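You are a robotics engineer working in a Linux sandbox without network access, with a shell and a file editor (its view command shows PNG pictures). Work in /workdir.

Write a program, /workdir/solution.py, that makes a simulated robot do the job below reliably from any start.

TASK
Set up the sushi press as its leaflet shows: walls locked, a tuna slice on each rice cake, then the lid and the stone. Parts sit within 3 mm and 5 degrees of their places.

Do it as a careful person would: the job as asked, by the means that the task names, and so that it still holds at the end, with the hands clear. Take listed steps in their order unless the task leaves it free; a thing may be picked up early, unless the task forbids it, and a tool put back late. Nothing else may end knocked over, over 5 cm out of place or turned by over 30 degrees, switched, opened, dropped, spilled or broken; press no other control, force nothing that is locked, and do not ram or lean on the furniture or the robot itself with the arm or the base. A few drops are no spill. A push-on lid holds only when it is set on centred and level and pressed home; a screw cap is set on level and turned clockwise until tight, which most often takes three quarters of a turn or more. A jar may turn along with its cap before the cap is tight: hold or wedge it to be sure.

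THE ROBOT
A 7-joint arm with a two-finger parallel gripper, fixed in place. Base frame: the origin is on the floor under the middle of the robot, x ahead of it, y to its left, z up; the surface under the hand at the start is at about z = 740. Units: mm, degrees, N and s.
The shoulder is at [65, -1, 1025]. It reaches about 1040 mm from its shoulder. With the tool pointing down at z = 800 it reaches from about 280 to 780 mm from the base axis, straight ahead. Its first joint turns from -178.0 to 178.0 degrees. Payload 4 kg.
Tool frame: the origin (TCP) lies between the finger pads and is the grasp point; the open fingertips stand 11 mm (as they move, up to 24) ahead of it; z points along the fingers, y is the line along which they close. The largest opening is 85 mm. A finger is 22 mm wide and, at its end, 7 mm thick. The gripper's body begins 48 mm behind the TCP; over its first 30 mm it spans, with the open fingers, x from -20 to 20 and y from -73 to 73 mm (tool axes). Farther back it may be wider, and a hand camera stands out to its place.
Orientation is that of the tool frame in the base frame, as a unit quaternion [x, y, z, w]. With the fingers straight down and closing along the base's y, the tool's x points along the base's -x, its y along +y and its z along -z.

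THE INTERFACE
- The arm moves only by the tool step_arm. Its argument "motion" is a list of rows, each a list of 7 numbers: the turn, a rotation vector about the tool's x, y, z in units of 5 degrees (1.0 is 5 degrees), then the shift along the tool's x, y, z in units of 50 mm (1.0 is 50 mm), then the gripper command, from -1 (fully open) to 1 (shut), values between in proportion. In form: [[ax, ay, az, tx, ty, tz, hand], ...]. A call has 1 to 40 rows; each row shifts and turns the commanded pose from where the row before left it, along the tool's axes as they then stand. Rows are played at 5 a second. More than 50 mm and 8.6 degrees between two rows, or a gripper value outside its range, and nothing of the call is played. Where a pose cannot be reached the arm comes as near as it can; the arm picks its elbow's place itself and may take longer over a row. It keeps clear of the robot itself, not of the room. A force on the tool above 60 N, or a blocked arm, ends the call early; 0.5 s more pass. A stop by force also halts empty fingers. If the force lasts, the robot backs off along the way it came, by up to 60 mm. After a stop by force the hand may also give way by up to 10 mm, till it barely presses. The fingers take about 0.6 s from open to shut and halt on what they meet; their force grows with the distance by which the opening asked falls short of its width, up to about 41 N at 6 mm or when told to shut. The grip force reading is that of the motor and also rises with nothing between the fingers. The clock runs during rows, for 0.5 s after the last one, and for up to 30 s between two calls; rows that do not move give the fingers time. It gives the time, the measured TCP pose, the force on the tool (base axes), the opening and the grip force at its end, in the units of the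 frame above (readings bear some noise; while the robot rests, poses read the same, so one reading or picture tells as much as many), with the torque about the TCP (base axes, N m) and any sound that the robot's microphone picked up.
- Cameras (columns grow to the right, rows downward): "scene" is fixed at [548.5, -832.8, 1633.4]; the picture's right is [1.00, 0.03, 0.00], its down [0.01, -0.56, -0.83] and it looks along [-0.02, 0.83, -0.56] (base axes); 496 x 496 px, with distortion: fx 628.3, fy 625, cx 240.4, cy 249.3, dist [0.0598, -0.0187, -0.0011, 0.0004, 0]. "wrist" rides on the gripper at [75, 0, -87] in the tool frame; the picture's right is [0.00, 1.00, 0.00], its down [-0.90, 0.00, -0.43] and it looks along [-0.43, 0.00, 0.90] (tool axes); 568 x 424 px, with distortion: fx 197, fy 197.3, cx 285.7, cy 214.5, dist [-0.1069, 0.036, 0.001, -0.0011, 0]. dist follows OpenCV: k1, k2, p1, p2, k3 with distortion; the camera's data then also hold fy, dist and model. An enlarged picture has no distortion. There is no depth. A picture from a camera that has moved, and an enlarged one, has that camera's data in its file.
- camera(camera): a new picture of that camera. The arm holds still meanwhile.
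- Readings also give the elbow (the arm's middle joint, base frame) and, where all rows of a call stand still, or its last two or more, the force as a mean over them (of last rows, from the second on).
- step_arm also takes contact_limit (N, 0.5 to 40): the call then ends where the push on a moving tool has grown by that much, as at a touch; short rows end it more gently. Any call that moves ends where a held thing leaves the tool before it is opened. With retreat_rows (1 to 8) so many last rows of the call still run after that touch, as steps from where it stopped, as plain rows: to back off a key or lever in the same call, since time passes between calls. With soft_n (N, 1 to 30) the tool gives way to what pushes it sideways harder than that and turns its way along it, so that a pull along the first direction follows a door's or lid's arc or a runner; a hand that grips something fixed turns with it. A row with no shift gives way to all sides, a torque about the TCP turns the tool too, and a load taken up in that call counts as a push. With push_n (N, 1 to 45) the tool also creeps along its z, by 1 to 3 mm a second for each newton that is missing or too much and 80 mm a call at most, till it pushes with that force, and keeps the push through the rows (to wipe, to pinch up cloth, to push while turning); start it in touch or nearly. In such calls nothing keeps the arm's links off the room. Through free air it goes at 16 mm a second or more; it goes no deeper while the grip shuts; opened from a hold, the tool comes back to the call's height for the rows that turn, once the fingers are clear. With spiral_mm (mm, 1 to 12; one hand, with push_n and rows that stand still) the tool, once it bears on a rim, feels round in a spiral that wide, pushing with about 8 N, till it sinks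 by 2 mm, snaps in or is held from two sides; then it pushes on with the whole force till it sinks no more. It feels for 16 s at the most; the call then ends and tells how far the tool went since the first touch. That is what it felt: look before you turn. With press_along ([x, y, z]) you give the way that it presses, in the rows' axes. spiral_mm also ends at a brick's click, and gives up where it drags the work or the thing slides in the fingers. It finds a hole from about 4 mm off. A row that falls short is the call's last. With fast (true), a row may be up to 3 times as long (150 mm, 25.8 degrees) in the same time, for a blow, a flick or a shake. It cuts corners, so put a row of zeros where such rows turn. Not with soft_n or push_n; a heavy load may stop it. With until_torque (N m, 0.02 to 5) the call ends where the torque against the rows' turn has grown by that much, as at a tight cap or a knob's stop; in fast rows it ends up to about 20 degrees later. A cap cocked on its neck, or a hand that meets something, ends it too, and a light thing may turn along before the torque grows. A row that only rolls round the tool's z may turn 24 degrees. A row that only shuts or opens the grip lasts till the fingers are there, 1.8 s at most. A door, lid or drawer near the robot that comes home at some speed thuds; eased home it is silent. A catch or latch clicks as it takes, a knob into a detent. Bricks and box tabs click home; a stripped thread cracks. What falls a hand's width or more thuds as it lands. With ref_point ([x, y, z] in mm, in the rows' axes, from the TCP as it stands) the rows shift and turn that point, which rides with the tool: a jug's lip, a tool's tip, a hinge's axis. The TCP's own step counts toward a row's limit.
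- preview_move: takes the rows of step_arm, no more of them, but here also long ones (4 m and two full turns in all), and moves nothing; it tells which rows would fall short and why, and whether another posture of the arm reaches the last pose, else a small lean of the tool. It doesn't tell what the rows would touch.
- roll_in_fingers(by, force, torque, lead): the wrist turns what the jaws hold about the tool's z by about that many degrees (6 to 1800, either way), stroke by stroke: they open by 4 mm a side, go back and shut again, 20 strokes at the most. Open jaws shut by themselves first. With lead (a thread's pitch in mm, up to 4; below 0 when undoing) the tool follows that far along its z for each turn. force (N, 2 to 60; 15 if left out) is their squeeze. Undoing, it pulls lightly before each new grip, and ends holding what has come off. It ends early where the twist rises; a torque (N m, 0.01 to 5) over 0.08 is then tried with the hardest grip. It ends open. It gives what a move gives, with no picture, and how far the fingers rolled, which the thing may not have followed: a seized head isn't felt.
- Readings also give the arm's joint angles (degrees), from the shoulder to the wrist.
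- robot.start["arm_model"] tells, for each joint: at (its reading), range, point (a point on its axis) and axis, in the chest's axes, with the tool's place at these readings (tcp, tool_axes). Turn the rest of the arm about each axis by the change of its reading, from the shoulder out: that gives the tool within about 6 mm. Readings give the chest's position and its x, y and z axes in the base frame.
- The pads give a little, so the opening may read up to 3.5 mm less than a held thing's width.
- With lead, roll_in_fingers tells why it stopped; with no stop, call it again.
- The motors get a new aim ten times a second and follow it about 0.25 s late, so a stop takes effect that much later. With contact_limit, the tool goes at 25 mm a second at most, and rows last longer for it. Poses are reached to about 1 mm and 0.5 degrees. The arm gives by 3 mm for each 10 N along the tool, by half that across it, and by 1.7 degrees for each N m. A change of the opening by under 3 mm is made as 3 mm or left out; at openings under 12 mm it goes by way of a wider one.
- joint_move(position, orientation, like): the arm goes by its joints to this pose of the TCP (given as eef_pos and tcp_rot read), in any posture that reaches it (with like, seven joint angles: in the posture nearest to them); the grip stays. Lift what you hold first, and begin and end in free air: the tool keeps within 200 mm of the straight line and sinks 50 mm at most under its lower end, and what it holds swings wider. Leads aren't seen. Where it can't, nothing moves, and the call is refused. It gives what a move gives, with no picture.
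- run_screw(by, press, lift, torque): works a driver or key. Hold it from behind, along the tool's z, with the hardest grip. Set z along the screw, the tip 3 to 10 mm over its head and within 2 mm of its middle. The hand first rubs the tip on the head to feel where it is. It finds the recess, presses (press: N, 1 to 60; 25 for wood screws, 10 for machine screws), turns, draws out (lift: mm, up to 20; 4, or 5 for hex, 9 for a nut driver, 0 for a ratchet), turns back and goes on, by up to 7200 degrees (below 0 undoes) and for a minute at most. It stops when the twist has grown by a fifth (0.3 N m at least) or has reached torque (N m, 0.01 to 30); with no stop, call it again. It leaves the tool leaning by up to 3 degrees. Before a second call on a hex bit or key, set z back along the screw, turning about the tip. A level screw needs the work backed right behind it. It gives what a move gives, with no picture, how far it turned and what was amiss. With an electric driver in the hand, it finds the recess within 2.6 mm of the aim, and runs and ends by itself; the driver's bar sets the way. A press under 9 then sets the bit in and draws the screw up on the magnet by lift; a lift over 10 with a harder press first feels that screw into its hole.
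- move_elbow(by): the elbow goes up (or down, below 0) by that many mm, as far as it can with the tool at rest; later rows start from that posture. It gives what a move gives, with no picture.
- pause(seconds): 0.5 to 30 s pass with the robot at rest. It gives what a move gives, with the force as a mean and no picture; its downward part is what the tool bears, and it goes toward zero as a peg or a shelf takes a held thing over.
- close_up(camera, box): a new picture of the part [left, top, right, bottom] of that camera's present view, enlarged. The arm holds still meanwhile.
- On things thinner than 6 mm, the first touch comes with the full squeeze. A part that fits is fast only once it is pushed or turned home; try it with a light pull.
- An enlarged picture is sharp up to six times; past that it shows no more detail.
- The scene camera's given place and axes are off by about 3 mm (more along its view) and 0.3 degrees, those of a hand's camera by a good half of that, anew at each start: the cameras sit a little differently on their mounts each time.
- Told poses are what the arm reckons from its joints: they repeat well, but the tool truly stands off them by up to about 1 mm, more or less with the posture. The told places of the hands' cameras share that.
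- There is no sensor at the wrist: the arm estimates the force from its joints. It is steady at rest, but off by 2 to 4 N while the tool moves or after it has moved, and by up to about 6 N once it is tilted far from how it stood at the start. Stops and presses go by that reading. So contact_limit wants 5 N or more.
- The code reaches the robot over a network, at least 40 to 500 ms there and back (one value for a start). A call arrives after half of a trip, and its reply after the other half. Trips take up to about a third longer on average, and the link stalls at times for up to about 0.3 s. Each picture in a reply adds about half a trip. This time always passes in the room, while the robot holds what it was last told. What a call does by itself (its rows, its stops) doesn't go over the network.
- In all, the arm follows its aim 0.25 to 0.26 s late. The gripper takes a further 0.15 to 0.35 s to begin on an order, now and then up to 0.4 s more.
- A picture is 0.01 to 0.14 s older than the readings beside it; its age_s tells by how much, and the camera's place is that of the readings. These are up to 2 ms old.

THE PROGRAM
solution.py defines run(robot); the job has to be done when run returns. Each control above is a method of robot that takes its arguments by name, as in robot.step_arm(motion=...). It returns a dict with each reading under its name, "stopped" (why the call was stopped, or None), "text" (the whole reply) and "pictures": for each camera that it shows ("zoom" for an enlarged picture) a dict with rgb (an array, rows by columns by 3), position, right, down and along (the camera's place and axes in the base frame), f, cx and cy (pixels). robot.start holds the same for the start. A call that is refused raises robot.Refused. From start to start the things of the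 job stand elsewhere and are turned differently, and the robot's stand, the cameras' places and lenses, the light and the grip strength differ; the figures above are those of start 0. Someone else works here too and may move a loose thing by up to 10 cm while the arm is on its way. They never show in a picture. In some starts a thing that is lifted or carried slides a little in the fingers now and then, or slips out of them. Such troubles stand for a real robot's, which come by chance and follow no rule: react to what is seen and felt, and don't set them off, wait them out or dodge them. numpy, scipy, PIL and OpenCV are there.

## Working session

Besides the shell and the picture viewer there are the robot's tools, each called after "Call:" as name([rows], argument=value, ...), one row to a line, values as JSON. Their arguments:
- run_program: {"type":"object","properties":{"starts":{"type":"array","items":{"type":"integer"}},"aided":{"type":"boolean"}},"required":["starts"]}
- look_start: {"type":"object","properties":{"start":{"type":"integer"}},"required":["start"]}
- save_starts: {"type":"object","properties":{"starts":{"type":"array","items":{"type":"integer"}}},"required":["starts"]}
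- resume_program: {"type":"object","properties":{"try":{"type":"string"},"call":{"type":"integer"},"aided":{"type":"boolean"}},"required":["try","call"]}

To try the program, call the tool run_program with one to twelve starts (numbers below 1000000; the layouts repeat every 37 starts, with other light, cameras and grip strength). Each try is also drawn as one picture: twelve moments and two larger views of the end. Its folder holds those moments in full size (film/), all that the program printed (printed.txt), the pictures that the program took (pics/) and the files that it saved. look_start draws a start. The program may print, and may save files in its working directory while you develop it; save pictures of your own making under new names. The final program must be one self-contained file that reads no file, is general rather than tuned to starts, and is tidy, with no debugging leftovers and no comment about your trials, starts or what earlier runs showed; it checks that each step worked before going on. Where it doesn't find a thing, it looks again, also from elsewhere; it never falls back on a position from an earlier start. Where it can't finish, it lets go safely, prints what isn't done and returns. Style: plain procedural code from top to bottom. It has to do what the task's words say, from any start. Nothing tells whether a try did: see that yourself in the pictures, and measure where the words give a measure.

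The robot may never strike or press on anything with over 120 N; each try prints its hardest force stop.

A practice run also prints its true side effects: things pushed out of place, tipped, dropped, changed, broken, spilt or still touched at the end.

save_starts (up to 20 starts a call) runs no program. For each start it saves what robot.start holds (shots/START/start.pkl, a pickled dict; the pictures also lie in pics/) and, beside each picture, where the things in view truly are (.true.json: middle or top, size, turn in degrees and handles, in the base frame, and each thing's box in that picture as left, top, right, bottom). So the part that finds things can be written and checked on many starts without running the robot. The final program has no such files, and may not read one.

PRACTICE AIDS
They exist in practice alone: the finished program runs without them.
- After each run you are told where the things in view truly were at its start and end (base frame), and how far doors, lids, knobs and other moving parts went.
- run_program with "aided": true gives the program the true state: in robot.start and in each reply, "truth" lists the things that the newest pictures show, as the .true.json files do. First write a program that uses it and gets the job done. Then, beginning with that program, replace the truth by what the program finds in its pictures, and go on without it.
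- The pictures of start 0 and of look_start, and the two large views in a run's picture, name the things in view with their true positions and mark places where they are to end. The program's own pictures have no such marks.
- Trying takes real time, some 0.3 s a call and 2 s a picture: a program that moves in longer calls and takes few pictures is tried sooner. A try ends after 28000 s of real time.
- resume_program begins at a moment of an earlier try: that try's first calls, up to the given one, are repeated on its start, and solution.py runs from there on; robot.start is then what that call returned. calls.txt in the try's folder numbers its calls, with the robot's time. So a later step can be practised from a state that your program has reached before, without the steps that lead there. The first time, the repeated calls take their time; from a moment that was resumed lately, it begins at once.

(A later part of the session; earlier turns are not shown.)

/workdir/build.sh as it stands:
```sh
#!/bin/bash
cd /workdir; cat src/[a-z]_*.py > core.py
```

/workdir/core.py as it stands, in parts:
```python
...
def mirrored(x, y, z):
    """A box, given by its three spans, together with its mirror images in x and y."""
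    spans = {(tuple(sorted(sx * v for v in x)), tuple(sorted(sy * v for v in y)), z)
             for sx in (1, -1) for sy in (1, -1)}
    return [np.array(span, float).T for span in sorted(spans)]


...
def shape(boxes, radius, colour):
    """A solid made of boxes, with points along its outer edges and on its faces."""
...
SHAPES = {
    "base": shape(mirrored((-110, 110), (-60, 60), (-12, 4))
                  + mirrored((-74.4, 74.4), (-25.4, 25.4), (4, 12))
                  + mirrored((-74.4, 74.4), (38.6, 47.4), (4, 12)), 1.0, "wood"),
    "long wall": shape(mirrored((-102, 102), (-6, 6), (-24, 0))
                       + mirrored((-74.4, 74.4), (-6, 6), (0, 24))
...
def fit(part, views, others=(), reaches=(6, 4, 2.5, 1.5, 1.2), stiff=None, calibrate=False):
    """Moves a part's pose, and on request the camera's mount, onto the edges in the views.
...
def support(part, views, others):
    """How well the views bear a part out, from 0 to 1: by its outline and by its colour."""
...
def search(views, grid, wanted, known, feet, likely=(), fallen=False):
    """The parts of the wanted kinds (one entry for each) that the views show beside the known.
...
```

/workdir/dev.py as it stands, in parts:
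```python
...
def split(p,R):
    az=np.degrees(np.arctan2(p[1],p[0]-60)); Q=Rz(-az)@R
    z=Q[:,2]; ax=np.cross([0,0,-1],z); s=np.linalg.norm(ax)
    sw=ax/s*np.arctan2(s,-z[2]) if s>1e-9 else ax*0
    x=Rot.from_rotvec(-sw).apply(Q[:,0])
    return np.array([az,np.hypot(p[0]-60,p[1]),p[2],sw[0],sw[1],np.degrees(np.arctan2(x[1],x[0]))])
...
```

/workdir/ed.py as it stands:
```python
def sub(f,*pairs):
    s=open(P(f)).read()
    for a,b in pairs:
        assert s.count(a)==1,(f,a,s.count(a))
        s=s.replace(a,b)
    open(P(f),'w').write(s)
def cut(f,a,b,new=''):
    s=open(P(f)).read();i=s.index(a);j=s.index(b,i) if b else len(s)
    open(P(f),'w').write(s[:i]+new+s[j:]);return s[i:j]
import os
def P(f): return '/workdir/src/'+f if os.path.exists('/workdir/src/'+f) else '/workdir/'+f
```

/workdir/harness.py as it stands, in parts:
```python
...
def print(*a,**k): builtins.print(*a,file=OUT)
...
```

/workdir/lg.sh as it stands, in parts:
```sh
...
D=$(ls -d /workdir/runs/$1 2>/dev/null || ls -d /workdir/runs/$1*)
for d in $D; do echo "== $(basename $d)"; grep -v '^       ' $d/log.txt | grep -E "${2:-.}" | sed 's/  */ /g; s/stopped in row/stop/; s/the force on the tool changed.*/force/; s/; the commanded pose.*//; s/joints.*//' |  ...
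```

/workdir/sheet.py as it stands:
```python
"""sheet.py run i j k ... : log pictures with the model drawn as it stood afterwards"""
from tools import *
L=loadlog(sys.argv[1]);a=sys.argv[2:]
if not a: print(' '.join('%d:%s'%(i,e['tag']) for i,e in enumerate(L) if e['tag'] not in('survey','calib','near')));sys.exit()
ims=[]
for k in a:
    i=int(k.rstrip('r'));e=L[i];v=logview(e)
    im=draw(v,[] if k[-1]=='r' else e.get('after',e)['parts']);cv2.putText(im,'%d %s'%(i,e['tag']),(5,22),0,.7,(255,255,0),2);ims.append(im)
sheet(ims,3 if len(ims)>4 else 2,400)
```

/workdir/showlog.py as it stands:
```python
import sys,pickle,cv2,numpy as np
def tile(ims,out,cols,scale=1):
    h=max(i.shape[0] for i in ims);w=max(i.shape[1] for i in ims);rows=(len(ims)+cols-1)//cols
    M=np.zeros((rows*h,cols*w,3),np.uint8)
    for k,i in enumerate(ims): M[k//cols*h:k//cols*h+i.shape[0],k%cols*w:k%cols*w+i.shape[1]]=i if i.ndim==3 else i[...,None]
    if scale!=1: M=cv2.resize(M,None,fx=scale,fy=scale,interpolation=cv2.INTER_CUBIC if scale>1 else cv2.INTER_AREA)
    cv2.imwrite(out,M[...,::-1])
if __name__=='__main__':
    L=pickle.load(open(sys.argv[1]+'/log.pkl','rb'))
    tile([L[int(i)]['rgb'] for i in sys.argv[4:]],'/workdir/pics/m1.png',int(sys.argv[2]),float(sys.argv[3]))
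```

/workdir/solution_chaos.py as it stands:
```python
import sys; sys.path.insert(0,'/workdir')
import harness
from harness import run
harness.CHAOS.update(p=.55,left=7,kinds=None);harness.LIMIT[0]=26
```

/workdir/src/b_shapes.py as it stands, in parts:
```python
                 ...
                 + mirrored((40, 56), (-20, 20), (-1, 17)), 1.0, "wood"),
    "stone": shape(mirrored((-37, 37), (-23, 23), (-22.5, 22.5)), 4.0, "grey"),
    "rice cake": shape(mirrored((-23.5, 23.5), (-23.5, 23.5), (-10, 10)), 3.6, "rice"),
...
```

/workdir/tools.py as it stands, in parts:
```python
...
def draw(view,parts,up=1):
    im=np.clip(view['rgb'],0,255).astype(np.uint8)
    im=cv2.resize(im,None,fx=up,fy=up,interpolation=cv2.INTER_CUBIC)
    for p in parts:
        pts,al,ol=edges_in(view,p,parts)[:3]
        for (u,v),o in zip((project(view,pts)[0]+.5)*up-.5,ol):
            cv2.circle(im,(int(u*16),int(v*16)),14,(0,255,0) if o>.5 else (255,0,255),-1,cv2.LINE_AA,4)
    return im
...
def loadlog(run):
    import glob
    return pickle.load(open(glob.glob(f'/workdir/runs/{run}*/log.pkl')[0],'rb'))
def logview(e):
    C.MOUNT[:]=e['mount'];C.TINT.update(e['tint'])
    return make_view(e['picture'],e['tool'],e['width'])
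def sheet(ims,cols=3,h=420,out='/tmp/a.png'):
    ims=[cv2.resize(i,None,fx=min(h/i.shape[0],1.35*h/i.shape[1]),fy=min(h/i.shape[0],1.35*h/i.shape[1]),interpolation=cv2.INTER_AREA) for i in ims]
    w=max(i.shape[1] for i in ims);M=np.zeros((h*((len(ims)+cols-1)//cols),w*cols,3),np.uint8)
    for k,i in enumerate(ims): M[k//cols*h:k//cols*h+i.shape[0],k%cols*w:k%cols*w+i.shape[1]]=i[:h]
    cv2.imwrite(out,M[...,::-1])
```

```bash
cd /workdir && export OMP_NUM_THREADS=1; cat > t17.py <<'E'
from tools import *
import glob,re
D=[]
for d in sorted(glob.glob('runs/02[6-9]*/log.txt')):
    L=open(d).read().splitlines()
    if not any('SITS 11' in l and 'TRUE' in l for l in L): continue
    LOG=loadlog(d.split('/')[1])
    i=[n for n,l in enumerate(L) if 'SITS 11' in l][-1]
    for tag,l in (('put',[x for x in L[i-8:i] if 'in hand' in x][-1]),('hover',[x for x in L[i-16:i] if 'hover' in x][-1]),('sits',L[i])):
        e=[e for e in LOG if e['tag']==tag and 'after' in e][-1];st=[p for p in e['after']['parts'] if p['kind']=='stone'][0]
        true=st['pose'][:3,3]+np.array(re.search(r'TRUE-fit \[(.*?)\]',l)[1].split(),float)
        D.append((tag,e,st,true))
    del LOG
pickle.dump(D,open('/tmp/stone.pkl','wb'))
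for r in (1,2,3,4,5,6,8):
    SHAPES['stone']=shape(mirrored((-37, 37), (-23, 23), (-22.5, 22.5)), r, "grey");out={}
    for tag,e,st,true in D:
        v=logview(e);p=dict(st);others=[q for q in e['after']['parts'] if q is not st]
        fit(p,[v],others,(2.5,1.5,1,.8),[.5,3.5,.5,3,.5,3] if tag=='put' else [.3,.3,3,4,4,.5])
        out.setdefault(tag,[]).append(np.r_[e['tool'][:3,:3].T@(true-p['pose'][:3,3]),support(p,[v],others)])
    print(r,*['%s %s %s'%(t,np.mean(o,0).round(2),np.std(o,0)[:1].round(2)) for t,o in out.items()])
ims=[draw(logview(e),[st]) for tag,e,st,true in D if tag=='put'][:3];sheet(ims,3,500)
E
python3 t17.py
```

```text
1 put [ 1.61 -0.04 -0.58  0.82] [0.45] hover [1.44 0.06 0.6  0.62] [0.74] sits [ 2.17  0.22 -0.11  0.72] [1.61]
2 put [ 1.69 -0.04 -1.39  0.9 ] [0.42] hover [ 1.2  -0.05  0.59  0.77] [0.71] sits [ 1.8   0.1  -0.12  0.76] [1.29]
3 put [ 1.43 -0.05 -0.93  0.9 ] [0.47] hover [ 1.07 -0.08  0.55  0.89] [0.5] sits [ 1.25  0.05 -0.12  0.92] [0.99]
4 put [ 0.9  -0.05 -0.11  0.89] [0.46] hover [ 0.92 -0.09  0.55  0.92] [0.38] sits [ 0.76  0.05 -0.1   0.92] [0.59]
5 put [ 0.34 -0.05  0.6   0.89] [0.42] hover [ 0.72 -0.1   0.64  0.92] [0.44] sits [ 0.54  0.03 -0.02  0.93] [0.62]
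6 put [-0.04 -0.04  0.94  0.89] [0.42] hover [ 0.41 -0.15  0.61  0.9 ] [0.37] sits [-0.23  0.02 -0.04  0.8 ] [0.64]
8 put [-0.09 -0.04 -0.14  0.73] [0.36] hover [ 0.03 -0.28  0.58  0.64] [0.39] sits [-0.37 -0.12 -0.05  0.7 ] [0.94]
```

View /tmp/a.png

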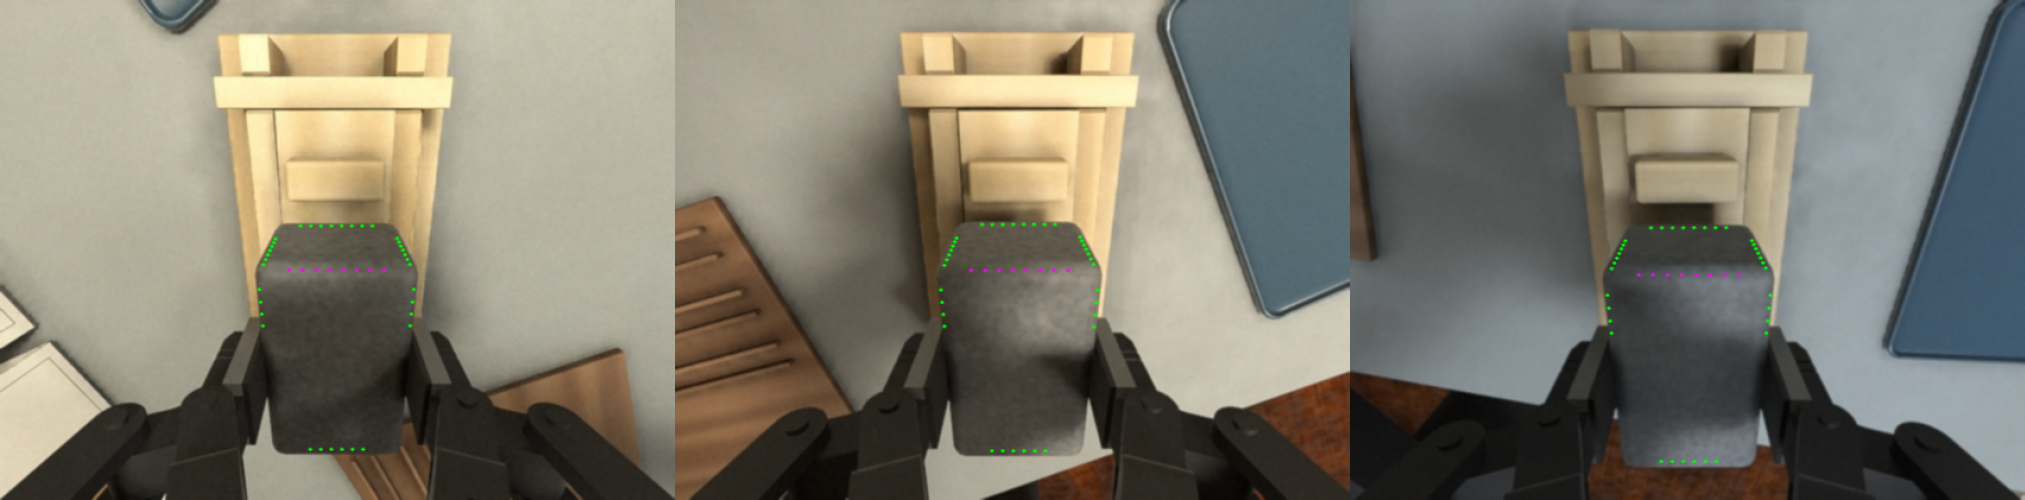

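```bash
cd /workdir && python3 - <<'E'
from ed import *
sub('b_shapes.py',('(-22.5, 22.5)), 4.0, "grey")','(-22.5, 22.5)), 5.2, "grey")'))
E
./build.sh; cp solution_chaos.py solution.py
```

```text
(no output)
```

Call:
run_program(starts=[28,29,30,32,33,35], aided=true)

```text
start 28: the program ran to its end; ended at 647 s after 529 calls; force stops 0; side effects: none; picture: runs/032_start28/film.png
truly, at the start (base frame, mm): press base middle [561.0, 372.0, 752.0], turned 144.0 degrees; long press wall middle [426.0, 626.0, 772.0], turned -48.0 degrees; short press wall middle [319.0, 610.0, 772.0], turned -48.0 degrees; long press wall middle [393.0, 596.0, 772.0], turned -48.0 degrees; short press wall middle [399.0, 521.0, 772.0], turned -48.0 degrees; rice cake middle [651.0, 177.0, 754.0], turned -50.0 degrees; tuna slice middle [703.0, 116.0, 749.0], turned -50.0 degrees; rice cake middle [706.0, 224.0, 754.0], turned -50.0 degrees; tuna slice middle [758.0, 162.0, 749.0], turned -50.0 degrees; rice cake middle [761.0, 270.0, 754.0], turned -50.0 degrees; tuna slice middle [813.0, 209.0, 749.0], turned -50.0 degrees; press lid middle [258.0, 511.0, 765.0], turned 16.0 degrees; press stone middle [324.0, 405.0, 770.0], turned -97.0 degrees; sushi plate middle [732.0, 193.0, 744.0], turned -50.0 degrees
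truly, at the end (base frame, mm): press base middle [563.0, 373.0, 752.0], turned 143.0 degrees; long press wall middle [583.0, 399.0, 780.0], turned 143.0 degrees; short press wall middle [627.0, 324.0, 780.0], turned -127.0 degrees; long press wall middle [544.0, 348.0, 780.0], turned 143.0 degrees; short press wall middle [499.0, 423.0, 780.0], turned -127.0 degrees; press lid middle [565.0, 374.0, 812.0], turned -37.0 degrees; press stone middle [563.0, 375.0, 833.0], turned -38.0 degrees; draining board middle [351.0, 561.0, 747.0], turned -48.0 degrees; sushi plate middle [732.0, 193.0, 744.0], turned -50.0 degrees
[252] Trying again: the held thing left the tool
[449] Trying again: the held thing left the tool
[598] Trying again: the held thing left the tool

start 29: the program ran to its end; ended at 1675 s after 1251 calls; force stops 0; side effects: none; picture: runs/032_start29/film.png
truly, at the start (base frame, mm): press base middle [595.0, 271.0, 752.0], turned 38.0 degrees; long press wall middle [454.0, 537.0, 772.0], turned -46.0 degrees; short press wall middle [348.0, 517.0, 772.0], turned -46.0 degrees; long press wall middle [422.0, 505.0, 772.0], turned -46.0 degrees; short press wall middle [431.0, 431.0, 772.0], turned -46.0 degrees; rice cake middle [640.0, 60.0, 754.0], turned -37.0 degrees; tuna slice middle [704.0, 12.0, 749.0], turned -37.0 degrees; rice cake middle [684.0, 117.0, 754.0], turned -37.0 degrees; tuna slice middle [748.0, 69.0, 749.0], turned -37.0 degrees; rice cake middle [727.0, 175.0, 754.0], turned -37.0 degrees; tuna slice middle [791.0, 126.0, 749.0], turned -37.0 degrees; press lid middle [277.0, 432.0, 765.0], turned 100.0 degrees; press stone middle [347.0, 313.0, 770.0], turned -170.0 degrees; draining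 board middle [382.0, 467.0, 747.0], turned -46.0 degrees; grinder head middle [154.0, 663.0, 865.0], turned -45.0 degrees
truly, at the end (base frame, mm): press base middle [595.0, 271.0, 752.0], turned 38.0 degrees; long press wall middle [616.0, 246.0, 780.0], turned -142.0 degrees; short press wall middle [532.0, 221.0, 780.0], turned 128.0 degrees; long press wall middle [576.0, 297.0, 780.0], turned 39.0 degrees; short press wall middle [659.0, 322.0, 780.0], turned -52.0 degrees; rice cake middle [636.0, 304.0, 774.0], turned -52.0 degrees; tuna slice middle [560.0, 240.0, 789.0], turned 38.0 degrees; rice cake middle [594.0, 271.0, 774.0], turned -142.0 degrees; tuna slice middle [637.0, 302.0, 789.0], turned 37.0 degrees; rice cake middle [557.0, 238.0, 774.0], turned 129.0 degrees; tuna slice middle [595.0, 271.0, 789.0], turned -142.0 degrees; press lid middle [277.0, 432.0, 765.0], turned 100.0 degrees; press stone middle [347.0, 313.0, 770.0], turned -170.0 degrees; draining board middle [382.0, 467.0, 747.0], turned -46.0 degrees; sushi plate middle [716.0, 93.0, 744.0], turned -37.0 degrees
[118] Trying again: the held thing left the tool
[167] Trying again: the short wall isn't where it was
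[290] Trying again: the held thing left the tool
[408] Trying again: the short wall isn't where it was
[438] Trying again: the short wall isn't where it was
[588] Trying again: the held thing left the tool
[723] Trying again: the held thing left the tool
[781] Trying again: the held thing left the tool
[861] Trying again: the held thing left the tool
[980] Trying again: the held thing left the tool
[1024] Trying again: there is no way to take the tuna slice
[1067] Trying again: there is no way to take the tuna slice
[1107] Trying again: there is no way to take the tuna slice
[1147] Trying again: there is no way to take the tuna slice
[1188] Trying again: there is no way to take the tuna slice
[1228] Trying again: there is no way to take the tuna slice
[1268] Trying again: there is no way to take the tuna slice
[1308] Trying again: there is no way to take the tuna slice
[1348] Trying again: there is no way to take the tuna slice
[1394] Trying again: there is no way to take the tuna slice
[1434] Trying again: there is no way to take the tuna slice
[1474] Trying again: there is no way to take the tuna slice
[1514] Trying again: there is no way to take the tuna slice
[1552] Trying again: there is no way to take the tuna slice
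[1592] Trying again: there is no way to take the tuna slice
[1633] Trying again: there is no way to take the tuna slice
[1672] Trying again: there is no way to take the tuna slice
[1672] Stopped: harness limit
[1672] Not done: tuna slice, lid, stone

start 30: the program ran to its end; ended at 1216 s after 1170 calls; force stops 0; side effects: none; picture: runs/032_start30/film.png
truly, at the start (base frame, mm): press base middle [488.0, -183.0, 752.0], turned 169.0 degrees; long press wall middle [546.0, 119.0, 772.0], turned -83.0 degrees; short press wall middle [450.0, 168.0, 772.0], turned -83.0 degrees; long press wall middle [502.0, 114.0, 772.0], turned -83.0 degrees; short press wall middle [464.0, 49.0, 772.0], turned -83.0 degrees; rice cake middle [378.0, -399.0, 754.0], turned -98.0 degrees; tuna slice middle [367.0, -479.0, 749.0], turned -98.0 degrees; rice cake middle [449.0, -410.0, 754.0], turned -98.0 degrees; tuna slice middle [438.0, -489.0, 749.0], turned -98.0 degrees; rice cake middle [521.0, -420.0, 754.0], turned -98.0 degrees; tuna slice middle [509.0, -500.0, 749.0], turned -98.0 degrees; press lid middle [349.0, 145.0, 765.0], turned 20.0 degrees; press stone middle [399.0, -13.0, 770.0], turned -159.0 degrees; sushi plate middle [444.0, -450.0, 744.0], turned -98.0 degrees
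truly, at the end (base frame, mm): press base middle [487.0, -183.0, 752.0], turned 169.0 degrees; long press wall middle [493.0, -152.0, 780.0], turned -11.0 degrees; short press wall middle [567.0, -199.0, 780.0], turned 79.0 degrees; long press wall middle [481.0, -214.0, 780.0], turned -11.0 degrees; short press wall middle [408.0, -168.0, 780.0], turned 79.0 degrees; rice cake middle [438.0, -173.0, 774.0], turned -101.0 degrees; tuna slice middle [441.0, -176.0, 789.0], turned -11.0 degrees; rice cake middle [487.0, -185.0, 774.0], turned 79.0 degrees; tuna slice middle [487.0, -184.0, 789.0], turned -101.0 degrees; rice cake middle [537.0, -193.0, 774.0], turned -101.0 degrees; tuna slice middle [511.0, -501.0, 749.0], turned -99.0 degrees; press lid middle [349.0, 145.0, 765.0], turned 20.0 degrees; press stone middle [399.0, -13.0, 770.0], turned -159.0 degrees; sushi plate middle [445.0, -450.0, 744.0], turned -99.0 degrees; draining board middle [447.0, 107.0, 747.0], turned -83.0 degrees
[160] Trying again: the held thing left the tool
[199] Trying again: the held thing left the tool
[298] Trying again: the held thing left the tool
[410] Trying again: the rice cake doesn't show in the fingers
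[485] Trying again: the held thing left the tool
[555] Trying again: the held thing left the tool
[594] Trying again: there is no way to take the tuna slice
[628] Trying again: there is no way to take the tuna slice
[660] Trying again: there is no way to take the tuna slice
[693] Trying again: there is no way to take the tuna slice
[729] Trying again: there is no way to take the tuna slice
[765] Trying again: there is no way to take the tuna slice
[797] Trying again: there is no way to take the tuna slice
[834] Trying again: there is no way to take the tuna slice
[868] Trying again: there is no way to take the tuna slice
[905] Trying again: there is no way to take the tuna slice
[938] Trying again: there is no way to take the tuna slice
[972] Trying again: there is no way to take the tuna slice
[1006] Trying again: there is no way to take the tuna slice
[1043] Trying again: there is no way to take the tuna slice
[1078] Trying again: there is no way to take the tuna slice
[1112] Trying again: there is no way to take the tuna slice
[1148] Trying again: there is no way to take the tuna slice
[1181] Trying again: there is no way to take the tuna slice
[1215] Trying again: there is no way to take the tuna slice
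[1215] Stopped: the tuna slice can't be brought to its place
[1215] Not done: tuna slice, tuna slice, lid, stone

start 32: the program ran to its end; ended at 1377 s after 1084 calls; force stops 0; side effects: none; picture: runs/032_start32/film.png
truly, at the start (base frame, mm): press base middle [546.0, 295.0, 752.0], turned -147.0 degrees; long press wall middle [431.0, 577.0, 772.0], turned -47.0 degrees; short press wall middle [324.0, 559.0, 772.0], turned -47.0 degrees; long press wall middle [398.0, 546.0, 772.0], turned -47.0 degrees; short press wall middle [468.0, 429.0, 770.0], turned -47.0 degrees; rice cake middle [683.0, 104.0, 754.0], turned -18.0 degrees; tuna slice middle [759.0, 79.0, 749.0], turned -18.0 degrees; rice cake middle [706.0, 172.0, 754.0], turned -18.0 degrees; tuna slice middle [781.0, 147.0, 749.0], turned -18.0 degrees; rice cake middle [728.0, 240.0, 754.0], turned -18.0 degrees; tuna slice middle [804.0, 215.0, 749.0], turned -18.0 degrees; press lid middle [253.0, 482.0, 765.0], turned 62.0 degrees; press stone middle [343.0, 341.0, 770.0], turned -116.0 degrees
truly, at the end (base frame, mm): press base middle [562.0, 265.0, 752.0], turned -149.0 degrees; long press wall middle [545.0, 291.0, 780.0], turned -149.0 degrees; short press wall middle [492.0, 222.0, 780.0], turned 122.0 degrees; long press wall middle [579.0, 237.0, 780.0], turned 31.0 degrees; short press wall middle [631.0, 306.0, 780.0], turned 121.0 degrees; rice cake middle [605.0, 291.0, 774.0], turned 32.0 degrees; tuna slice middle [606.0, 290.0, 789.0], turned 32.0 degrees; press lid middle [562.0, 264.0, 812.0], turned -148.0 degrees; press stone middle [562.0, 265.0, 833.0], turned -149.0 degrees; sushi plate middle [744.0, 161.0, 744.0], turned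 -18.0 degrees; draining board middle [357.0, 509.0, 747.0], turned -47.0 degrees
[123] Trying again: the held thing left the tool
[159] Trying again: the long wall had to be drawn clear
[168] The long wall has left its place
[202] Trying again: the long wall isn't where it was
[237] Trying again: the long wall had to be drawn clear
[246] The long wall has left its place
[280] Trying again: the long wall isn't where it was
[317] Trying again: the long wall had to be drawn clear
[327] The long wall has left its place
[375] Trying again: the held thing left the tool
[444] Trying again: the long wall isn't where it was
[610] Trying again: stopped in row 5: the held thing left the tool; the commanded pose is now th
[907] Trying again: the held thing left the tool
[946] Trying again: the rice cake doesn't show in the fingers
[952] Trying again: stopped in row 5: the held thing left the tool; the commanded pose is now th
[1024] Trying again: the held thing left the tool
[1053] Trying again: the fingers met something beside the tuna slice
[1080] Trying again: the fingers met something beside the tuna slice
[1108] Trying again: the fingers met something beside the tuna slice
[1138] Trying again: the fingers met something beside the tuna slice
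[1239] Trying again: the held thing left the tool
[1310] Trying again: the held thing left the tool

start 33: the program ran to its end; ended at 953 s after 817 calls; force stops 0; side effects: none; picture: runs/032_start33/film.png
truly, at the start (base frame, mm): press base middle [593.0, 326.0, 752.0], turned -165.0 degrees; long press wall middle [441.0, 575.0, 772.0], turned -45.0 degrees; short press wall middle [295.0, 619.0, 764.0], turned 59.0 degrees; long press wall middle [409.0, 543.0, 772.0], turned -45.0 degrees; short press wall middle [419.0, 469.0, 772.0], turned -45.0 degrees; rice cake middle [673.0, 117.0, 754.0], turned -36.0 degrees; tuna slice middle [738.0, 70.0, 749.0], turned -36.0 degrees; rice cake middle [716.0, 175.0, 754.0], turned -36.0 degrees; tuna slice middle [780.0, 128.0, 749.0], turned -36.0 degrees; rice cake middle [758.0, 233.0, 754.0], turned -36.0 degrees; tuna slice middle [823.0, 186.0, 749.0], turned -36.0 degrees; press lid middle [295.0, 480.0, 765.0], turned -45.0 degrees; press stone middle [372.0, 354.0, 770.0], turned 106.0 degrees; draining board middle [370.0, 504.0, 747.0], turned -45.0 degrees; grinder nut middle [154.0, 734.0, 893.0], turned -45.0 degrees; grinder head middle [154.0, 734.0, 865.0], turned -45.0 degrees
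truly, at the end (base frame, mm): press base middle [592.0, 326.0, 752.0], turned -165.0 degrees; long press wall middle [600.0, 295.0, 780.0], turned -165.0 degrees; short press wall middle [514.0, 305.0, 780.0], turned 105.0 degrees; long press wall middle [584.0, 357.0, 780.0], turned -165.0 degrees; short press wall middle [671.0, 347.0, 780.0], turned -75.0 degrees; press lid middle [592.0, 327.0, 812.0], turned 15.0 degrees; press stone middle [593.0, 326.0, 833.0], turned 14.0 degrees; draining board middle [370.0, 504.0, 747.0], turned -45.0 degrees; sushi plate middle [748.0, 152.0, 744.0], turned -36.0 degrees
[153] Trying again: the held thing left the tool
[185] Trying again: the fingers met something beside the short wall
[243] Trying again: the arm doesn't get to its pose
[389] Trying again: the held thing left the tool
[456] Trying again: the short wall isn't where it was
[480] Trying again: the short wall isn't where it was
[621] Trying again: the held thing left the tool
[647] Trying again: the rice cake isn't where it was
[714] Trying again: the held thing left the tool
[843] Trying again: the held thing left the tool
[854] The rice cake has left its place

start 35: the program ran to its end; ended at 1607 s after 1213 calls; force stops 0; side effects: press end0 on the floor; picture: runs/032_start35/film.png
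truly, at the start (base frame, mm): press base middle [543.0, 302.0, 752.0], turned -160.0 degrees; long press wall middle [471.0, 578.0, 772.0], turned -53.0 degrees; short press wall middle [356.0, 458.0, 772.0], turned 36.0 degrees; long press wall middle [434.0, 551.0, 772.0], turned -53.0 degrees; short press wall middle [434.0, 476.0, 772.0], turned -53.0 degrees; rice cake middle [624.0, 130.0, 754.0], turned -71.0 degrees; tuna slice middle [651.0, 54.0, 749.0], turned -71.0 degrees; rice cake middle [692.0, 154.0, 754.0], turned -71.0 degrees; tuna slice middle [718.0, 78.0, 749.0], turned -71.0 degrees; rice cake middle [760.0, 178.0, 754.0], turned -71.0 degrees; tuna slice middle [786.0, 102.0, 749.0], turned -71.0 degrees; press lid middle [290.0, 571.0, 765.0], turned -51.0 degrees; press stone middle [341.0, 359.0, 769.0], turned -75.0 degrees; draining board middle [390.0, 519.0, 747.0], turned -53.0 degrees; grinder nut middle [154.0, 734.0, 893.0], turned -45.0 degrees; grinder head middle [154.0, 734.0, 865.0], turned -45.0 degrees
truly, at the end (base frame, mm): press base middle [534.0, 235.0, 752.0], turned -173.0 degrees; long press wall middle [530.0, 267.0, 780.0], turned 6.0 degrees; short press wall middle [402.0, -735.0, 24.0], turned -98.0 degrees; long press wall middle [496.0, 363.0, 842.0], turned 89.0 degrees; short press wall middle [532.0, 140.0, 768.0], turned -168.0 degrees; rice cake middle [553.0, 80.0, 750.0], turned 60.0 degrees; tuna slice middle [651.0, 54.0, 749.0], turned -70.0 degrees; rice cake middle [156.0, 512.0, 750.0], turned -90.0 degrees; tuna slice middle [719.0, 78.0, 749.0], turned -70.0 degrees; rice cake middle [483.0, 231.0, 774.0], turned -83.0 degrees; tuna slice middle [786.0, 102.0, 749.0], turned -70.0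 degrees; press lid middle [290.0, 571.0, 765.0], turned -51.0 degrees; press stone middle [341.0, 359.0, 769.0], turned -75.0 degrees; draining board middle [390.0, 519.0, 747.0], turned -53.0 degrees
[99] Trying again: the held thing left the tool
[167] Trying again: the held thing left the tool
[312] Trying again: the held thing left the tool
[357] Trying again: stopped in row 1: the held thing left the tool; the commanded pose is now th
[401] Trying again: the held thing left the tool
[477] Trying again: the held thing left the tool
[526] Trying again: there is no way to take the rice cake
[535] The short wall has left its place
[535] The short wall has left its place
[535] The rice cake has left its place
[622] Trying again: the held thing left the tool
[641] The long wall has left its place
[641] The long wall has left its place
[681] The rice cake has left its place
[716] Trying again: the short wall isn't where it was
[798] Trying again: the long wall isn't where it was
[838] Trying again: the fingers didn't close on the short wall
[1184] Trying again: stopped in row 5: the held thing left the tool; the commanded pose is now th
[1308] Trying again: the fingers met something beside the long wall
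[1337] Trying again: the fingers met something beside the long wall
[1367] Trying again: the fingers met something beside the long wall
[1400] Trying again: the fingers met something beside the long wall
[1430] Trying again: the fingers met something beside the long wall
[1456] Trying again: the fingers met something beside the long wall
[1485] Trying again: the fingers met something beside the long wall
[1515] Trying again: the fingers met something beside the long wall
[1546] Trying again: the fingers met something beside the long wall
[1576] Trying again: the fingers met something beside the long wall
[1603] Trying again: the fingers met something beside the long wall
[1603] Stopped: harness limit
[1603] Not done: long wall, short wall, short wall, rice cake, rice cake, tuna slice, tuna slice,
```

```bash
cd /workdir; python3 sm.py 032 | cut -c1-700; awk '/CHAOS drop tuna/{c++} c>=1' runs/032_start30/log.txt | grep -v "^       \(lid\|stone\|base\)" | sed 's/  */ /g; s/joints.*//' | cut -c1-150 | grep -v "opening\|missing" | sed -n 1,48p
```

```text
032_start28 0:0.4/0 1:1.0/0 2:1.0/0 3:1.6/0 DROP <held thing left tool> 4:0.6/0 5:1.1/0 6:1.6/0 7:0.4/0 DROP <held thing left tool> KICK20.4 8:1.2/0 KICK23.0 9:0.5/0 10:0.5/0 DROP <held thing left tool> 11:1.4/0  real 573 s cpu 51 s, pictures 106
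032_start29 DROP <held thing left tool> <short wall isn't where it was> 0:0.7/0 1:0.4/0 DROP <held thing left tool> via J via <short wall isn't where it was> via <short wall isn't where it was> via 2:2.0/0 3:1.7/0 DROP <held thing left tool> via 4:1.8/0 DROP <held thing left tool> KICK9.8 DROP <held thing left tool> 6:1.5/0 DROP <held thing left tool> 7:0.3/0 8:2.8/1 DROP <held thing left tool> NUDGE <there is no way to take tuna slice> NUDGE <there is no way to take tuna slice> NUDGE <there is no way to take tuna slice> NUDGE <there is no way to take tuna slice> NUDGE <there is no way to take tuna slice> NUDGE <there is no way to take tuna slice> NUDGE <there is no way to take tuna slice> N
032_start30 0:0.6/0 DROP <held thing left tool> DROP <held thing left tool> 2:0.5/0 3:1.0/0 DROP <held thing left tool> 4:1.0/0 5:0.4/0 DROP held <rice cake doesn't show in fingers> 6:0.5/0 DROP <held thing left tool> 7:0.8/0 held DROP <held thing left tool> NUDGE <there is no way to take tuna slice> NUDGE <there is no way to take tuna slice> NUDGE <there is no way to take tuna slice> NUDGE <there is no way to take tuna slice> NUDGE <there is no way to take tuna slice> NUDGE <there is no way to take tuna slice> NUDGE <there is no way to take tuna slice> NUDGE <there is no way to take tuna slice> NUDGE <there is no way to take tuna slice> NUDGE <there is no way to take tuna slice> NUDGE <ther
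032_start32 0:0.1/0 DROP <held thing left tool> DRAG <long wall had to be drawn clear> <The long wall has left its place> <long wall isn't where it was> via DRAG <long wall had to be drawn clear> <The long wall has left its place> <long wall isn't where it was> DRAG <long wall had to be drawn clear> <The long wall has left its place> via DROP <held thing left tool> via <long wall isn't where it was> via via J 0:0.9/0 <row 5: held thing left tool> via via J 1:0.5/0 2:0.6/0 3:0.8/0 4:1.5/0 5:1.3/0 KICK15.5 DROP <held thing left tool> <rice cake doesn't show in fingers> <row 5: held thing left tool> 6:0.8/1 DROP <held thing left tool> <fingers met something beside tuna slice> <fingers met somet
032_start33 0:0.4/0 1:0.6/0 DROP <held thing left tool> via <fingers met something beside short wall> via <arm doesn't get to its pose> via via 2:0.6/0 DROP <held thing left tool> via via <short wall isn't where it was> via <short wall isn't where it was> via 3:0.4/0 KICK16.5 4:0.3/0 DROP <held thing left tool> <rice cake isn't where it was> 5:0.5/0 DROP <held thing left tool> 6:1.5/0 7:1.0/0 8:0.8/0 DROP <held thing left tool> <The rice cake has left its place> 9:2.2/0 10:0.7/1 11:0.7/1  real 932 s cpu 155 s, pictures 175
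032_start35 DROP <held thing left tool> 0:0.2/0 DROP <held thing left tool> 1:0.8/0 DROP held 2:1.0/1 3:1.1/0 DROP <held thing left tool> <row 1: held thing left tool> DROP <held thing left tool> 5:0.6/1 DROP <held thing left tool> NUDGE <there is no way to take rice cake> <The short wall has left its place> <The short wall has left its place> <The rice cake has left its place> via DROP <held thing left tool> held <The long wall has left its place> <The long wall has left its place> <The rice cake has left its place> <short wall isn't where it was> via <long wall isn't where it was> via via <fingers didn't close on short wall> via via via via via via via <row 5: held thing left tool> 0:1.0/0
[ 482.9] CHAOS drop tuna slice [-26.47 224.55 77.27]
[ 484.9] in hand False s0.00 TRUE-fit [ -0.2 0.4 -80.2] yaw -99 tilt 0 slid(tool) [0. 0. 0.] [0. 0. 0.] w 43.9 f 0.1 
[ 484.9] STILL False
Trying again: the held thing left the tool
[ 484.9] in hand False s0.00 TRUE-fit [ -0.2 0.4 -80.2] yaw -99 tilt 0 slid(tool) [0. 0. 0.] [0. 0. 0.] w 43.9 f 0.1 
[ 484.9] STILL False
[ 497.2] look_near [ 470.16 -409.43 829.2 ] cpu 3
 tuna slice [ 367.4 -478.91 749.22] yaw 82.02 tilt 2.55 s0.96
 tuna slice [ 510.19 -499.37 749.26] yaw 81.81 tilt 0.86 s0.95
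 tuna slice [ 470.36 -408.79 750.15] yaw 80.70 tilt 2.29 s0.98
[ 503.9] inspect tuna slice True [ 470.1 -408.46 749.49] yaw 80.64 tilt 0.00 s0.97
[ 503.9] plan True cpu 0.1 cost 3.2 lack 0.7 width 46 open 64 release 58 lift 3.3 grip [-0. 0. 14.34] from [-45. 579. 764. -0. 0. -54.] to [-23. 465. 
[ 510.8] feel short -0.56 side [0.41 0.35 0.56] F [-1.0, -0.1, -0.3] 
[ 510.8] hover [ 469.81 -407.95 749.52] yaw 80.65 tilt 0.00 s0.94 TRUE-fit [ 0.2 -1.1 -0.5] yaw -99 tilt 0 
[ 515.2] GRIP tuna 44.1 45.2 2.2
[ 520.3] in hand True s0.93 TRUE-fit [-0. -0.6 0.1] yaw -101 tilt 1 slid(tool) [ 0.51 0.07 -0.01] [ 0.07 -0.23 0.11] w 45.2 f 1.8 
[ 520.3] press True [ 487.52 -183.43 752.02] yaw 168.94 tilt 0.00 s0.86
[ 525.0] feel short -0.27 side [ 0.14 -0.27 0.27] F [-0.7, -0.6, -0.5] 
[ 529.9] press True [ 487.56 -183.38 751.98] yaw 168.90 tilt 0.00 s0.75
[ 529.9] SITS 7 tuna slice True rel [-0.16 0.78 37.44] rot [ -0.01 0.11 -90.1 ] s0.94 TRUE-fit [-0.6 0.2 -0.4] yaw -101 tilt 0
[ 535.3] inspect tuna slice True [ 368.99 -478.71 751. ] yaw 81.24 tilt 0.00 s0.97
[ 535.3] plan True cpu 0.7 cost 4.2 lack 0.7 width 46 open 64 release 58 lift 20.2 grip [-0. 0. 18.34] from [-57. 570. 769. -0. -0. -42.] to [-25. 416
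[ 542.1] feel short -0.42 side [ 0.07 -0.11 0.42] F [-1.6, 0.7, 0.6] 
[ 542.1] hover [ 368.27 -478.91 750.99] yaw 81.16 tilt 0.00 s0.94 TRUE-fit [-0.3 -0.1 -2. ] yaw -99 tilt 0 
[ 546.5] GRIP tuna 44.5 45.2 1.9
[ 547.1] in hand True s0.93 TRUE-fit [-0.2 1. -1.7] yaw -99 tilt 0 slid(tool) [ 0.01 0.12 -0.03] [ 0.24 0.08 -0.06] w 45.2 f 1.4 
[ 547.1] STILL True
[ 552.8] CHAOS drop tuna slice [46.3 13.28 76.34]
[ 555.1] in hand False s0.06 TRUE-fit [ 1.6 11.6 -39.2] yaw -11 tilt 0 slid(tool) [0. 0. 0.] [0. 0. 0.] w 43.9 f 0.0 
[ 555.1] STILL False
Trying again: the held thing left the tool
[ 555.1] in hand False s0.06 TRUE-fit [ 1.6 11.6 -39.2] yaw -11 tilt 0 slid(tool) [0. 0. 0.] [0. 0. 0.] w 43.9 f 0.0 
[ 555.1] STILL False
[ 568.4] press True [ 487.69 -183.39 752.04] yaw 168.84 tilt 0.00 s0.83
[ 568.4] look_near [ 439.37 -187.56 828.22] cpu 3
 tuna slice [ 510.19 -499.37 749.26] yaw 81.81 tilt 0.86 s0.95
 tuna slice [ 441.1 -176.93 791.98] yaw 80.62 tilt 4.16 s0.97
[ 576.2] inspect tuna slice True [ 441.2 -175.52 789.46] yaw 79.21 tilt 0.00 s0.90
[ 576.2] plan None cpu 1.8 None
[ 576.2] NUDGE rel [47.14 1.27 37.42] rot [ 0. 0. -89.63]
[ 585.8] feel short -0.00 side [-0.04 0.35 0. ] F [-1.2, 0.4, -1.0] 
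[ 587.5] feel short 0.59 side [-0.59 0.06 0. ] F [-1.3, 0.4, -0.9] 
[ 592.9] feel short -0.15 side [-0.63 0.5 0.15] F [-0.8, 0.0, -1.0] 
Trying again: there is no way to take the tuna slice
[ 603.4] press True [ 487.71 -183.78 751.95] yaw 168.88 tilt 0.00 s0.89
[ 603.4] look_near [ 441.2 -175.52 789.46] cpu 3
 tuna slice [ 510.19 -499.37 749.26] yaw 81.81 tilt 0.86 s0.95
 tuna slice [ 441.8 -177.94 790.45] yaw 79.24 tilt 2.09 s0.95
```

```bash
cd /workdir && python3 - <<'E'
import glob,re,numpy as np
np.set_printoptions(suppress=True,precision=0,linewidth=200)
def v(s): return np.array(s.split(),float)
for d in sorted(glob.glob('runs/02[2-9]*/log.txt')+glob.glob('runs/032*/log.txt')):
    L=open(d).read().splitlines();kind=None
    for i,l in enumerate(L):
        m=re.search(r'inspect (.*?) True \[(.*?)\]',l)
        if m: kind,at=m[1],v(m[2])
        m=re.search(r'base \[(.*?)\]',l)
        if m and 'mount' in l: base=v(m[1])
        m=re.search(r'^\[ *(\S+)\].*opening',l)
        if m: t0=float(m[1])
        m=re.search(r'^\[ *(\S+)\] +GRIP',l)
        if m: t0=float(m[1])
        if l.startswith('Trying again') and ('left the tool' in l or 'show in the f' in l) and not any('CHAOS' in x for x in L[i-7:i]):
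            for j in range(i,min(i+14,len(L))):
                m=re.search(r'^\[ *(\S+)\] look_near \[(.*?)\]',L[j])
                if m:
                    p=v(m[2]);t1=[float(re.match(r'\[ *(\S+)\]',x)[1]) for x in L[i-3:i] if x[0]=='['][-1]
                    print(d[5:-8],kind,l[14:32],'from pick %.0f up %.0f to base %.0f dt %.1f'%(np.hypot(*(p-at)[:2]),(p-at)[2],np.hypot(*(p-base)[:2]),t1-t0));break
E
```

```text
022_start0 rice cake the rice cake does from pick 170 up -4 to base 233 dt 5.7
022_start22 rice cake stopped in row 12: from pick 247 up 76 to base 29 dt 6.5
022_start22 rice cake the rice cake does from pick 180 up -50 to base 172 dt 5.7
024_start2 tuna slice the tuna slice doe from pick 218 up -5 to base 136 dt 14.1
024_start31 rice cake stopped in row 3:  from pick 121 up -3 to base 118 dt 2.3
024_start31 rice cake stopped in row 3:  from pick 1 up 15 to base 222 dt 3.1
024_start31 tuna slice stopped in row 1:  from pick 196 up -3 to base 119 dt 2.0
026_start19 rice cake the rice cake does from pick 158 up -4 to base 170 dt 6.4
026_start19 rice cake stopped in row 14: from pick 158 up 73 to base 51 dt 4.9
026_start23 rice cake stopped in row 8:  from pick 111 up 78 to base 91 dt 3.5
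026_start25 rice cake the rice cake does from pick 173 up -4 to base 182 dt 6.1
026_start25 tuna slice stopped in row 6:  from pick 27 up 79 to base 267 dt 3.6
026_start34 long wall stopped in row 5:  from pick 7 up 69 to base 268 dt 3.1
027_start23 long wall stopped in row 5:  from pick 18 up 89 to base 303 dt 2.9
027_start4 rice cake stopped in row 1:  from pick 301 up -4 to base 188 dt 0.8
027_start5 rice cake stopped in row 1:  from pick 225 up -4 to base 167 dt 0.7
027_start5 rice cake stopped in row 1:  from pick 1 up -0 to base 166 dt 0.7
027_start6 rice cake stopped in row 1:  from pick 225 up -3 to base 229 dt 24.2
027_start6 rice cake stopped in row 1:  from pick 143 up -3 to base 229 dt 1.1
028_start10 rice cake the rice cake does from pick 149 up -4 to base 158 dt 5.4
028_start14 long wall stopped in row 4:  from pick 6 up 69 to base 230 dt 2.8
028_start14 long wall stopped in row 1:  from pick 214 up 24 to base 32 dt 8.5
028_start23 long wall stopped in row 4:  from pick 7 up 68 to base 298 dt 2.6
028_start23 long wall stopped in row 6:  from pick 20 up 67 to base 281 dt 3.1
029_start18 lid stopped in row 12: from pick 88 up 69 to base 67 dt 4.5
029_start20 short wall stopped in row 4:  from pick 3 up 73 to base 199 dt 2.7
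029_start20 short wall the short wall doe from pick 431 up 3 to base 174 dt 13.8
032_start32 long wall stopped in row 5:  from pick 15 up 81 to base 194 dt 2.7
032_start32 rice cake the rice cake does from pick 85 up -6 to base 188 dt 6.0
032_start32 rice cake stopped in row 5:  from pick 85 up -6 to base 188 dt 6.0
032_start35 rice cake stopped in row 1:  from pick 102 up 23 to base 1 dt 12.0
032_start35 long wall stopped in row 5:  from pick 21 up 78 to base 58 dt 2.7
```

```bash
cd /workdir && awk '/^\[ 47[0-9]/{c++} c>=1' runs/032_start35/log.txt | grep -v "^       \(lid\|stone\|tuna\)" | sed 's/  */ /g; s/joints.*//' | cut -c1-150 | grep -v "opening\|missing" | sed -n 1,40p; export OMP_NUM_THREADS=1; python3 sheet.py 032_start35 | cut -c1-900
```

```text
[ 470.3] GRIP rice 44.4 44.9 0.7
[ 474.6] CHAOS drop rice cake [-32.45 -10.65 80.06]
[ 477.0] in hand False s0.17 TRUE-fit [-14.3 5.2 -32.8] yaw -101 tilt 57 slid(tool) [0. 0. 0.] [0. 0. 0.] w 44.9 f 0.1 
[ 477.0] STILL False
Trying again: the held thing left the tool
[ 477.0] in hand False s0.19 TRUE-fit [-14.3 5.2 -32.8] yaw -101 tilt 57 slid(tool) [0. 0. 0.] [0. 0. 0.] w 44.9 f 0.1 
[ 477.0] STILL False
[ 488.8] press True [541.75 301.74 751.93] yaw 19.85 tilt 0.00 s0.78
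[ 488.8] look_near [514.28 280.84 831.81] cpu 12
 base [541.75 301.74 751.93] yaw 19.85 tilt 0.00 s0.89
 rice cake [499.67 286. 799.75] yaw 79.43 tilt 56.23 s0.88
[ 505.5] inspect rice cake True [499.67 285.71 799.71] yaw 78.89 tilt 56.58 s0.85
[ 505.5] plan None cpu 1.4 None
[ 505.5] NUDGE rel [-45.02 -0.79 47.77] rot [-31.74 35.78 59.04]
[ 515.2] feel short 0.31 side [ 0.28 1.11 -0.31] F [-0.9, 0.4, 1.1] 
[ 516.6] feel short -0.07 side [0.03 0.13 0.09] F [-0.4, 1.7, -0.3] 
[ 525.0] feel short -0.17 side [ 0.62 -1.26 0.15] F [-1.5, 1.4, -0.3] 
Trying again: there is no way to take the rice cake
[ 534.9] press True [541.84 301.54 752.07] yaw 20.05 tilt 0.00 s0.73
The short wall has left its place
The short wall has left its place
The rice cake has left its place
[ 534.9] look_near [499.67 285.71 799.71] cpu 36
 base [541.84 301.54 752.07] yaw 20.05 tilt 0.00 s0.89
 rice cake [494.89 286.86 779.81] yaw 19.34 tilt 5.94 s0.88
 rice cake [582.31 317.15 774.11] yaw 110.31 tilt 2.17 s0.96
 short wall [611.81 328.13 789.51] yaw 110.10 tilt 2.92 s0.89
[ 573.5] press True [541.87 301.42 752.09] yaw 20.01 tilt 0.00 s0.71
[ 573.5] look_near [541.84 301.54 752.07] cpu 31
 base [541.87 301.42 752.09] yaw 20.01 tilt 0.00 s0.89
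 rice cake [494.89 286.86 779.81] yaw 19.34 tilt 5.94 s0.88
 rice cake [582.31 317.15 774.11] yaw 110.31 tilt 2.17 s0.96
 short wall [611.81 328.13 789.51] yaw 110.10 tilt 2.92 s0.89
 short wall [460.15 272.34 781.3 ] yaw 110.12 tilt 1.99 s0.79
[ 607.2] inspect short wall True [611.68 327.75 789.01] yaw 110.23 tilt 3.08 s0.92
[ 607.2] plan False cpu 0.5 cost 13.0 lack 0.7 width 12 open 30 release 24 lift 0.0 grip [-0. 0. 26.5] from [ 31. 640. 815. -0. -3. 79.] to [ 19. 476.
[ 615.3] feel short -1.03 side [-0.53 -0.48 0.99] F [-0.7, 0.0, -0.2] 
[ 615.3] hover [611.98 327.47 789.03] yaw 110.15 tilt 3.07 s0.95 TRUE-fit [ 0. 0.5 -1. ] yaw -70 tilt 3 
[ 619.8] CHAOS drop short wall [ 50.89 -26.2 96.37]
[ 622.2] in hand False s0.58 TRUE-fit [ 0.4 9.5 -21.6] yaw -84 tilt 19 slid(tool) [0. 0. 0.] [0. 0. 0.] w 12.0 f 24.8 
0: 1: 20:inspect 21:inspect 22:hover 27:inspect 28:inspect 29:hover 30:put 31:sits 32:inspect 33:inspect 34:hover 39:inspect 40:inspect 41:hover 42:put 43:sits 44:inspect 45:inspect 46:hover 47:put 48:put 49:put 50:put 51:put 52:sits 53:inspect 54:inspect 55:hover 56:put 57:put 58:sits 59:inspect 60:inspect 61:hover 62:put 63:put 68:inspect 69:inspect 70:hover 71:put 72:put 73:put 78:inspect 79:inspect 80:inspect 81:inspect 82:hover 83:put 84:put 89:inspect 90:inspect 91:hover 92:put 93:sits 94:inspect 95:inspect 96:hover 97:put 98:put 103:inspect 104:inspect 113:inspect 114:inspect 115:hover 116:put 117:put 126:inspect 127:inspect 136:inspect 137:inspect 138:hover 143:inspect 144:inspect 145:inspect 146:inspect 147:hover 180:inspect 181:inspect 182:hover 183:put 184:inspect 185:inspect 186:inspect 187:inspect 188:inspect 189:inspect 190:hover 191:put 192:put 193:inspect 194:inspect 195:
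```

```bash
cd /workdir && awk '/CHAOS/{c++} c>=1' runs/032_start32/log.txt | grep -v "^       \(lid\|stone\|tuna\|rice\|short\)" | sed 's/  */ /g; s/joints.*//' | cut -c1-150 | grep -v "opening\|missing\|STILL" | sed -n 1,36p
```

```text
[ 120.0] CHAOS drop long wall [18.24 7.34 94.36]
Trying again: the held thing left the tool
[ 132.8] press True [547.33 294.93 751.91] yaw 33.95 tilt 0.01 s0.74
[ 132.8] look_near [558.28 311.3 846.59] cpu 4
 base [547.33 294.93 751.91] yaw 33.95 tilt 0.01 s0.91
 long wall [557.76 302.16 770.5 ] yaw -146.70 tilt 90.42 s0.92
[ 140.8] inspect long wall True [557.82 302.09 770.51] yaw -146.60 tilt 89.08 s0.92
[ 140.8] plan None cpu 4.5 None
[ 140.8] WAYOUT [ 1.48 -24.96 0. ]
[ 155.5] feel short 7.88 side [ 0.39 -0.23 -7.87] F [0.7, 0.1, 0.9] stopped in row 5: the force on the tool changed by as much as was asked; the comma
[ 158.9] DRAG
Trying again: the long wall had to be drawn clear
[ 168.2] press False [547.33 294.93 751.91] yaw 33.95 tilt 0.01 s0.36
The long wall has left its place
[ 168.2] look_near [559.3 277.14 770.51] cpu 77
 base [551.1 277.32 754.75] yaw 33.85 tilt 3.43 s0.91
 long wall [562.48 282.38 770.69] yaw -146.43 tilt 89.33 s0.91
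 long wall [552.57 274.85 782.71] yaw -146.21 tilt 95.57 s0.64
[ 201.8] inspect long wall False [555.79 277.17 783.08] yaw -146.42 tilt 99.45 s0.51
Trying again: the long wall isn't where it was
[ 210.2] press True [551.61 277.11 751.63] yaw 33.82 tilt 0.02 s0.70
[ 210.2] look_near [555.79 277.17 783.08] cpu 5
 base [551.61 277.11 751.63] yaw 33.82 tilt 0.02 s0.91
 long wall [562.48 282.38 770.69] yaw -146.43 tilt 89.33 s0.91
 long wall [533.86 303.9 780.18] yaw 33.82 tilt 0.09 s0.94
[ 218.0] inspect long wall True [533.97 303.62 780.44] yaw 33.88 tilt 0.00 s0.95
[ 221.6] inspect long wall True [562.08 282.37 770.72] yaw -146.71 tilt 90.00 s0.93
[ 221.6] plan False cpu 4.5 cost 34.4 lack 10.2 width 48 open 53 release 60 lift 0.0 grip [-20. 17.01 0. ] from [ 29. 596. 788. 0. -0. 4.] to [ 5. 534
[ 221.6] WAYOUT [ 10.98 -16.72 0. ]
[ 234.0] feel short 7.54 side [ 0.7 0.03 -7.55] F [-0.4, 0.0, 0.8] stopped in row 5: the force on the tool changed by as much as was asked; the comman
[ 237.0] DRAG
Trying again: the long wall had to be drawn clear
[ 246.3] press True [549.94 278.99 751.95] yaw 33.67 tilt 0.00 s0.56
The long wall has left its place
[ 246.3] look_near [573.06 265.66 770.72] cpu 62
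 base [549.94 278.99 751.95] yaw 33.67 tilt 0.00 s0.91
```

```bash
cd /workdir && export OMP_NUM_THREADS=1; python3 sheet.py 032_start35 75 77 86 88 100 102 106 108 113 && cp /tmp/a.png /tmp/b.png; python3 sheet.py 032_start32 | cut -c1-300;  python3 sheet.py 032_start32 31 33 34 37 39 45
```

```text
0: 1: 20:inspect 21:inspect 22:hover 23:put 24:sits 25:inspect 26:inspect 27:hover 32:inspect 33:inspect 38:inspect 39:inspect 44:inspect 45:inspect 46:inspect 47:inspect 52:inspect 53:inspect 58:inspect 59:inspect 60:inspect 61:inspect 66:inspect 67:inspect 68:hover 73:inspect 74:inspect 75:hover 7
```

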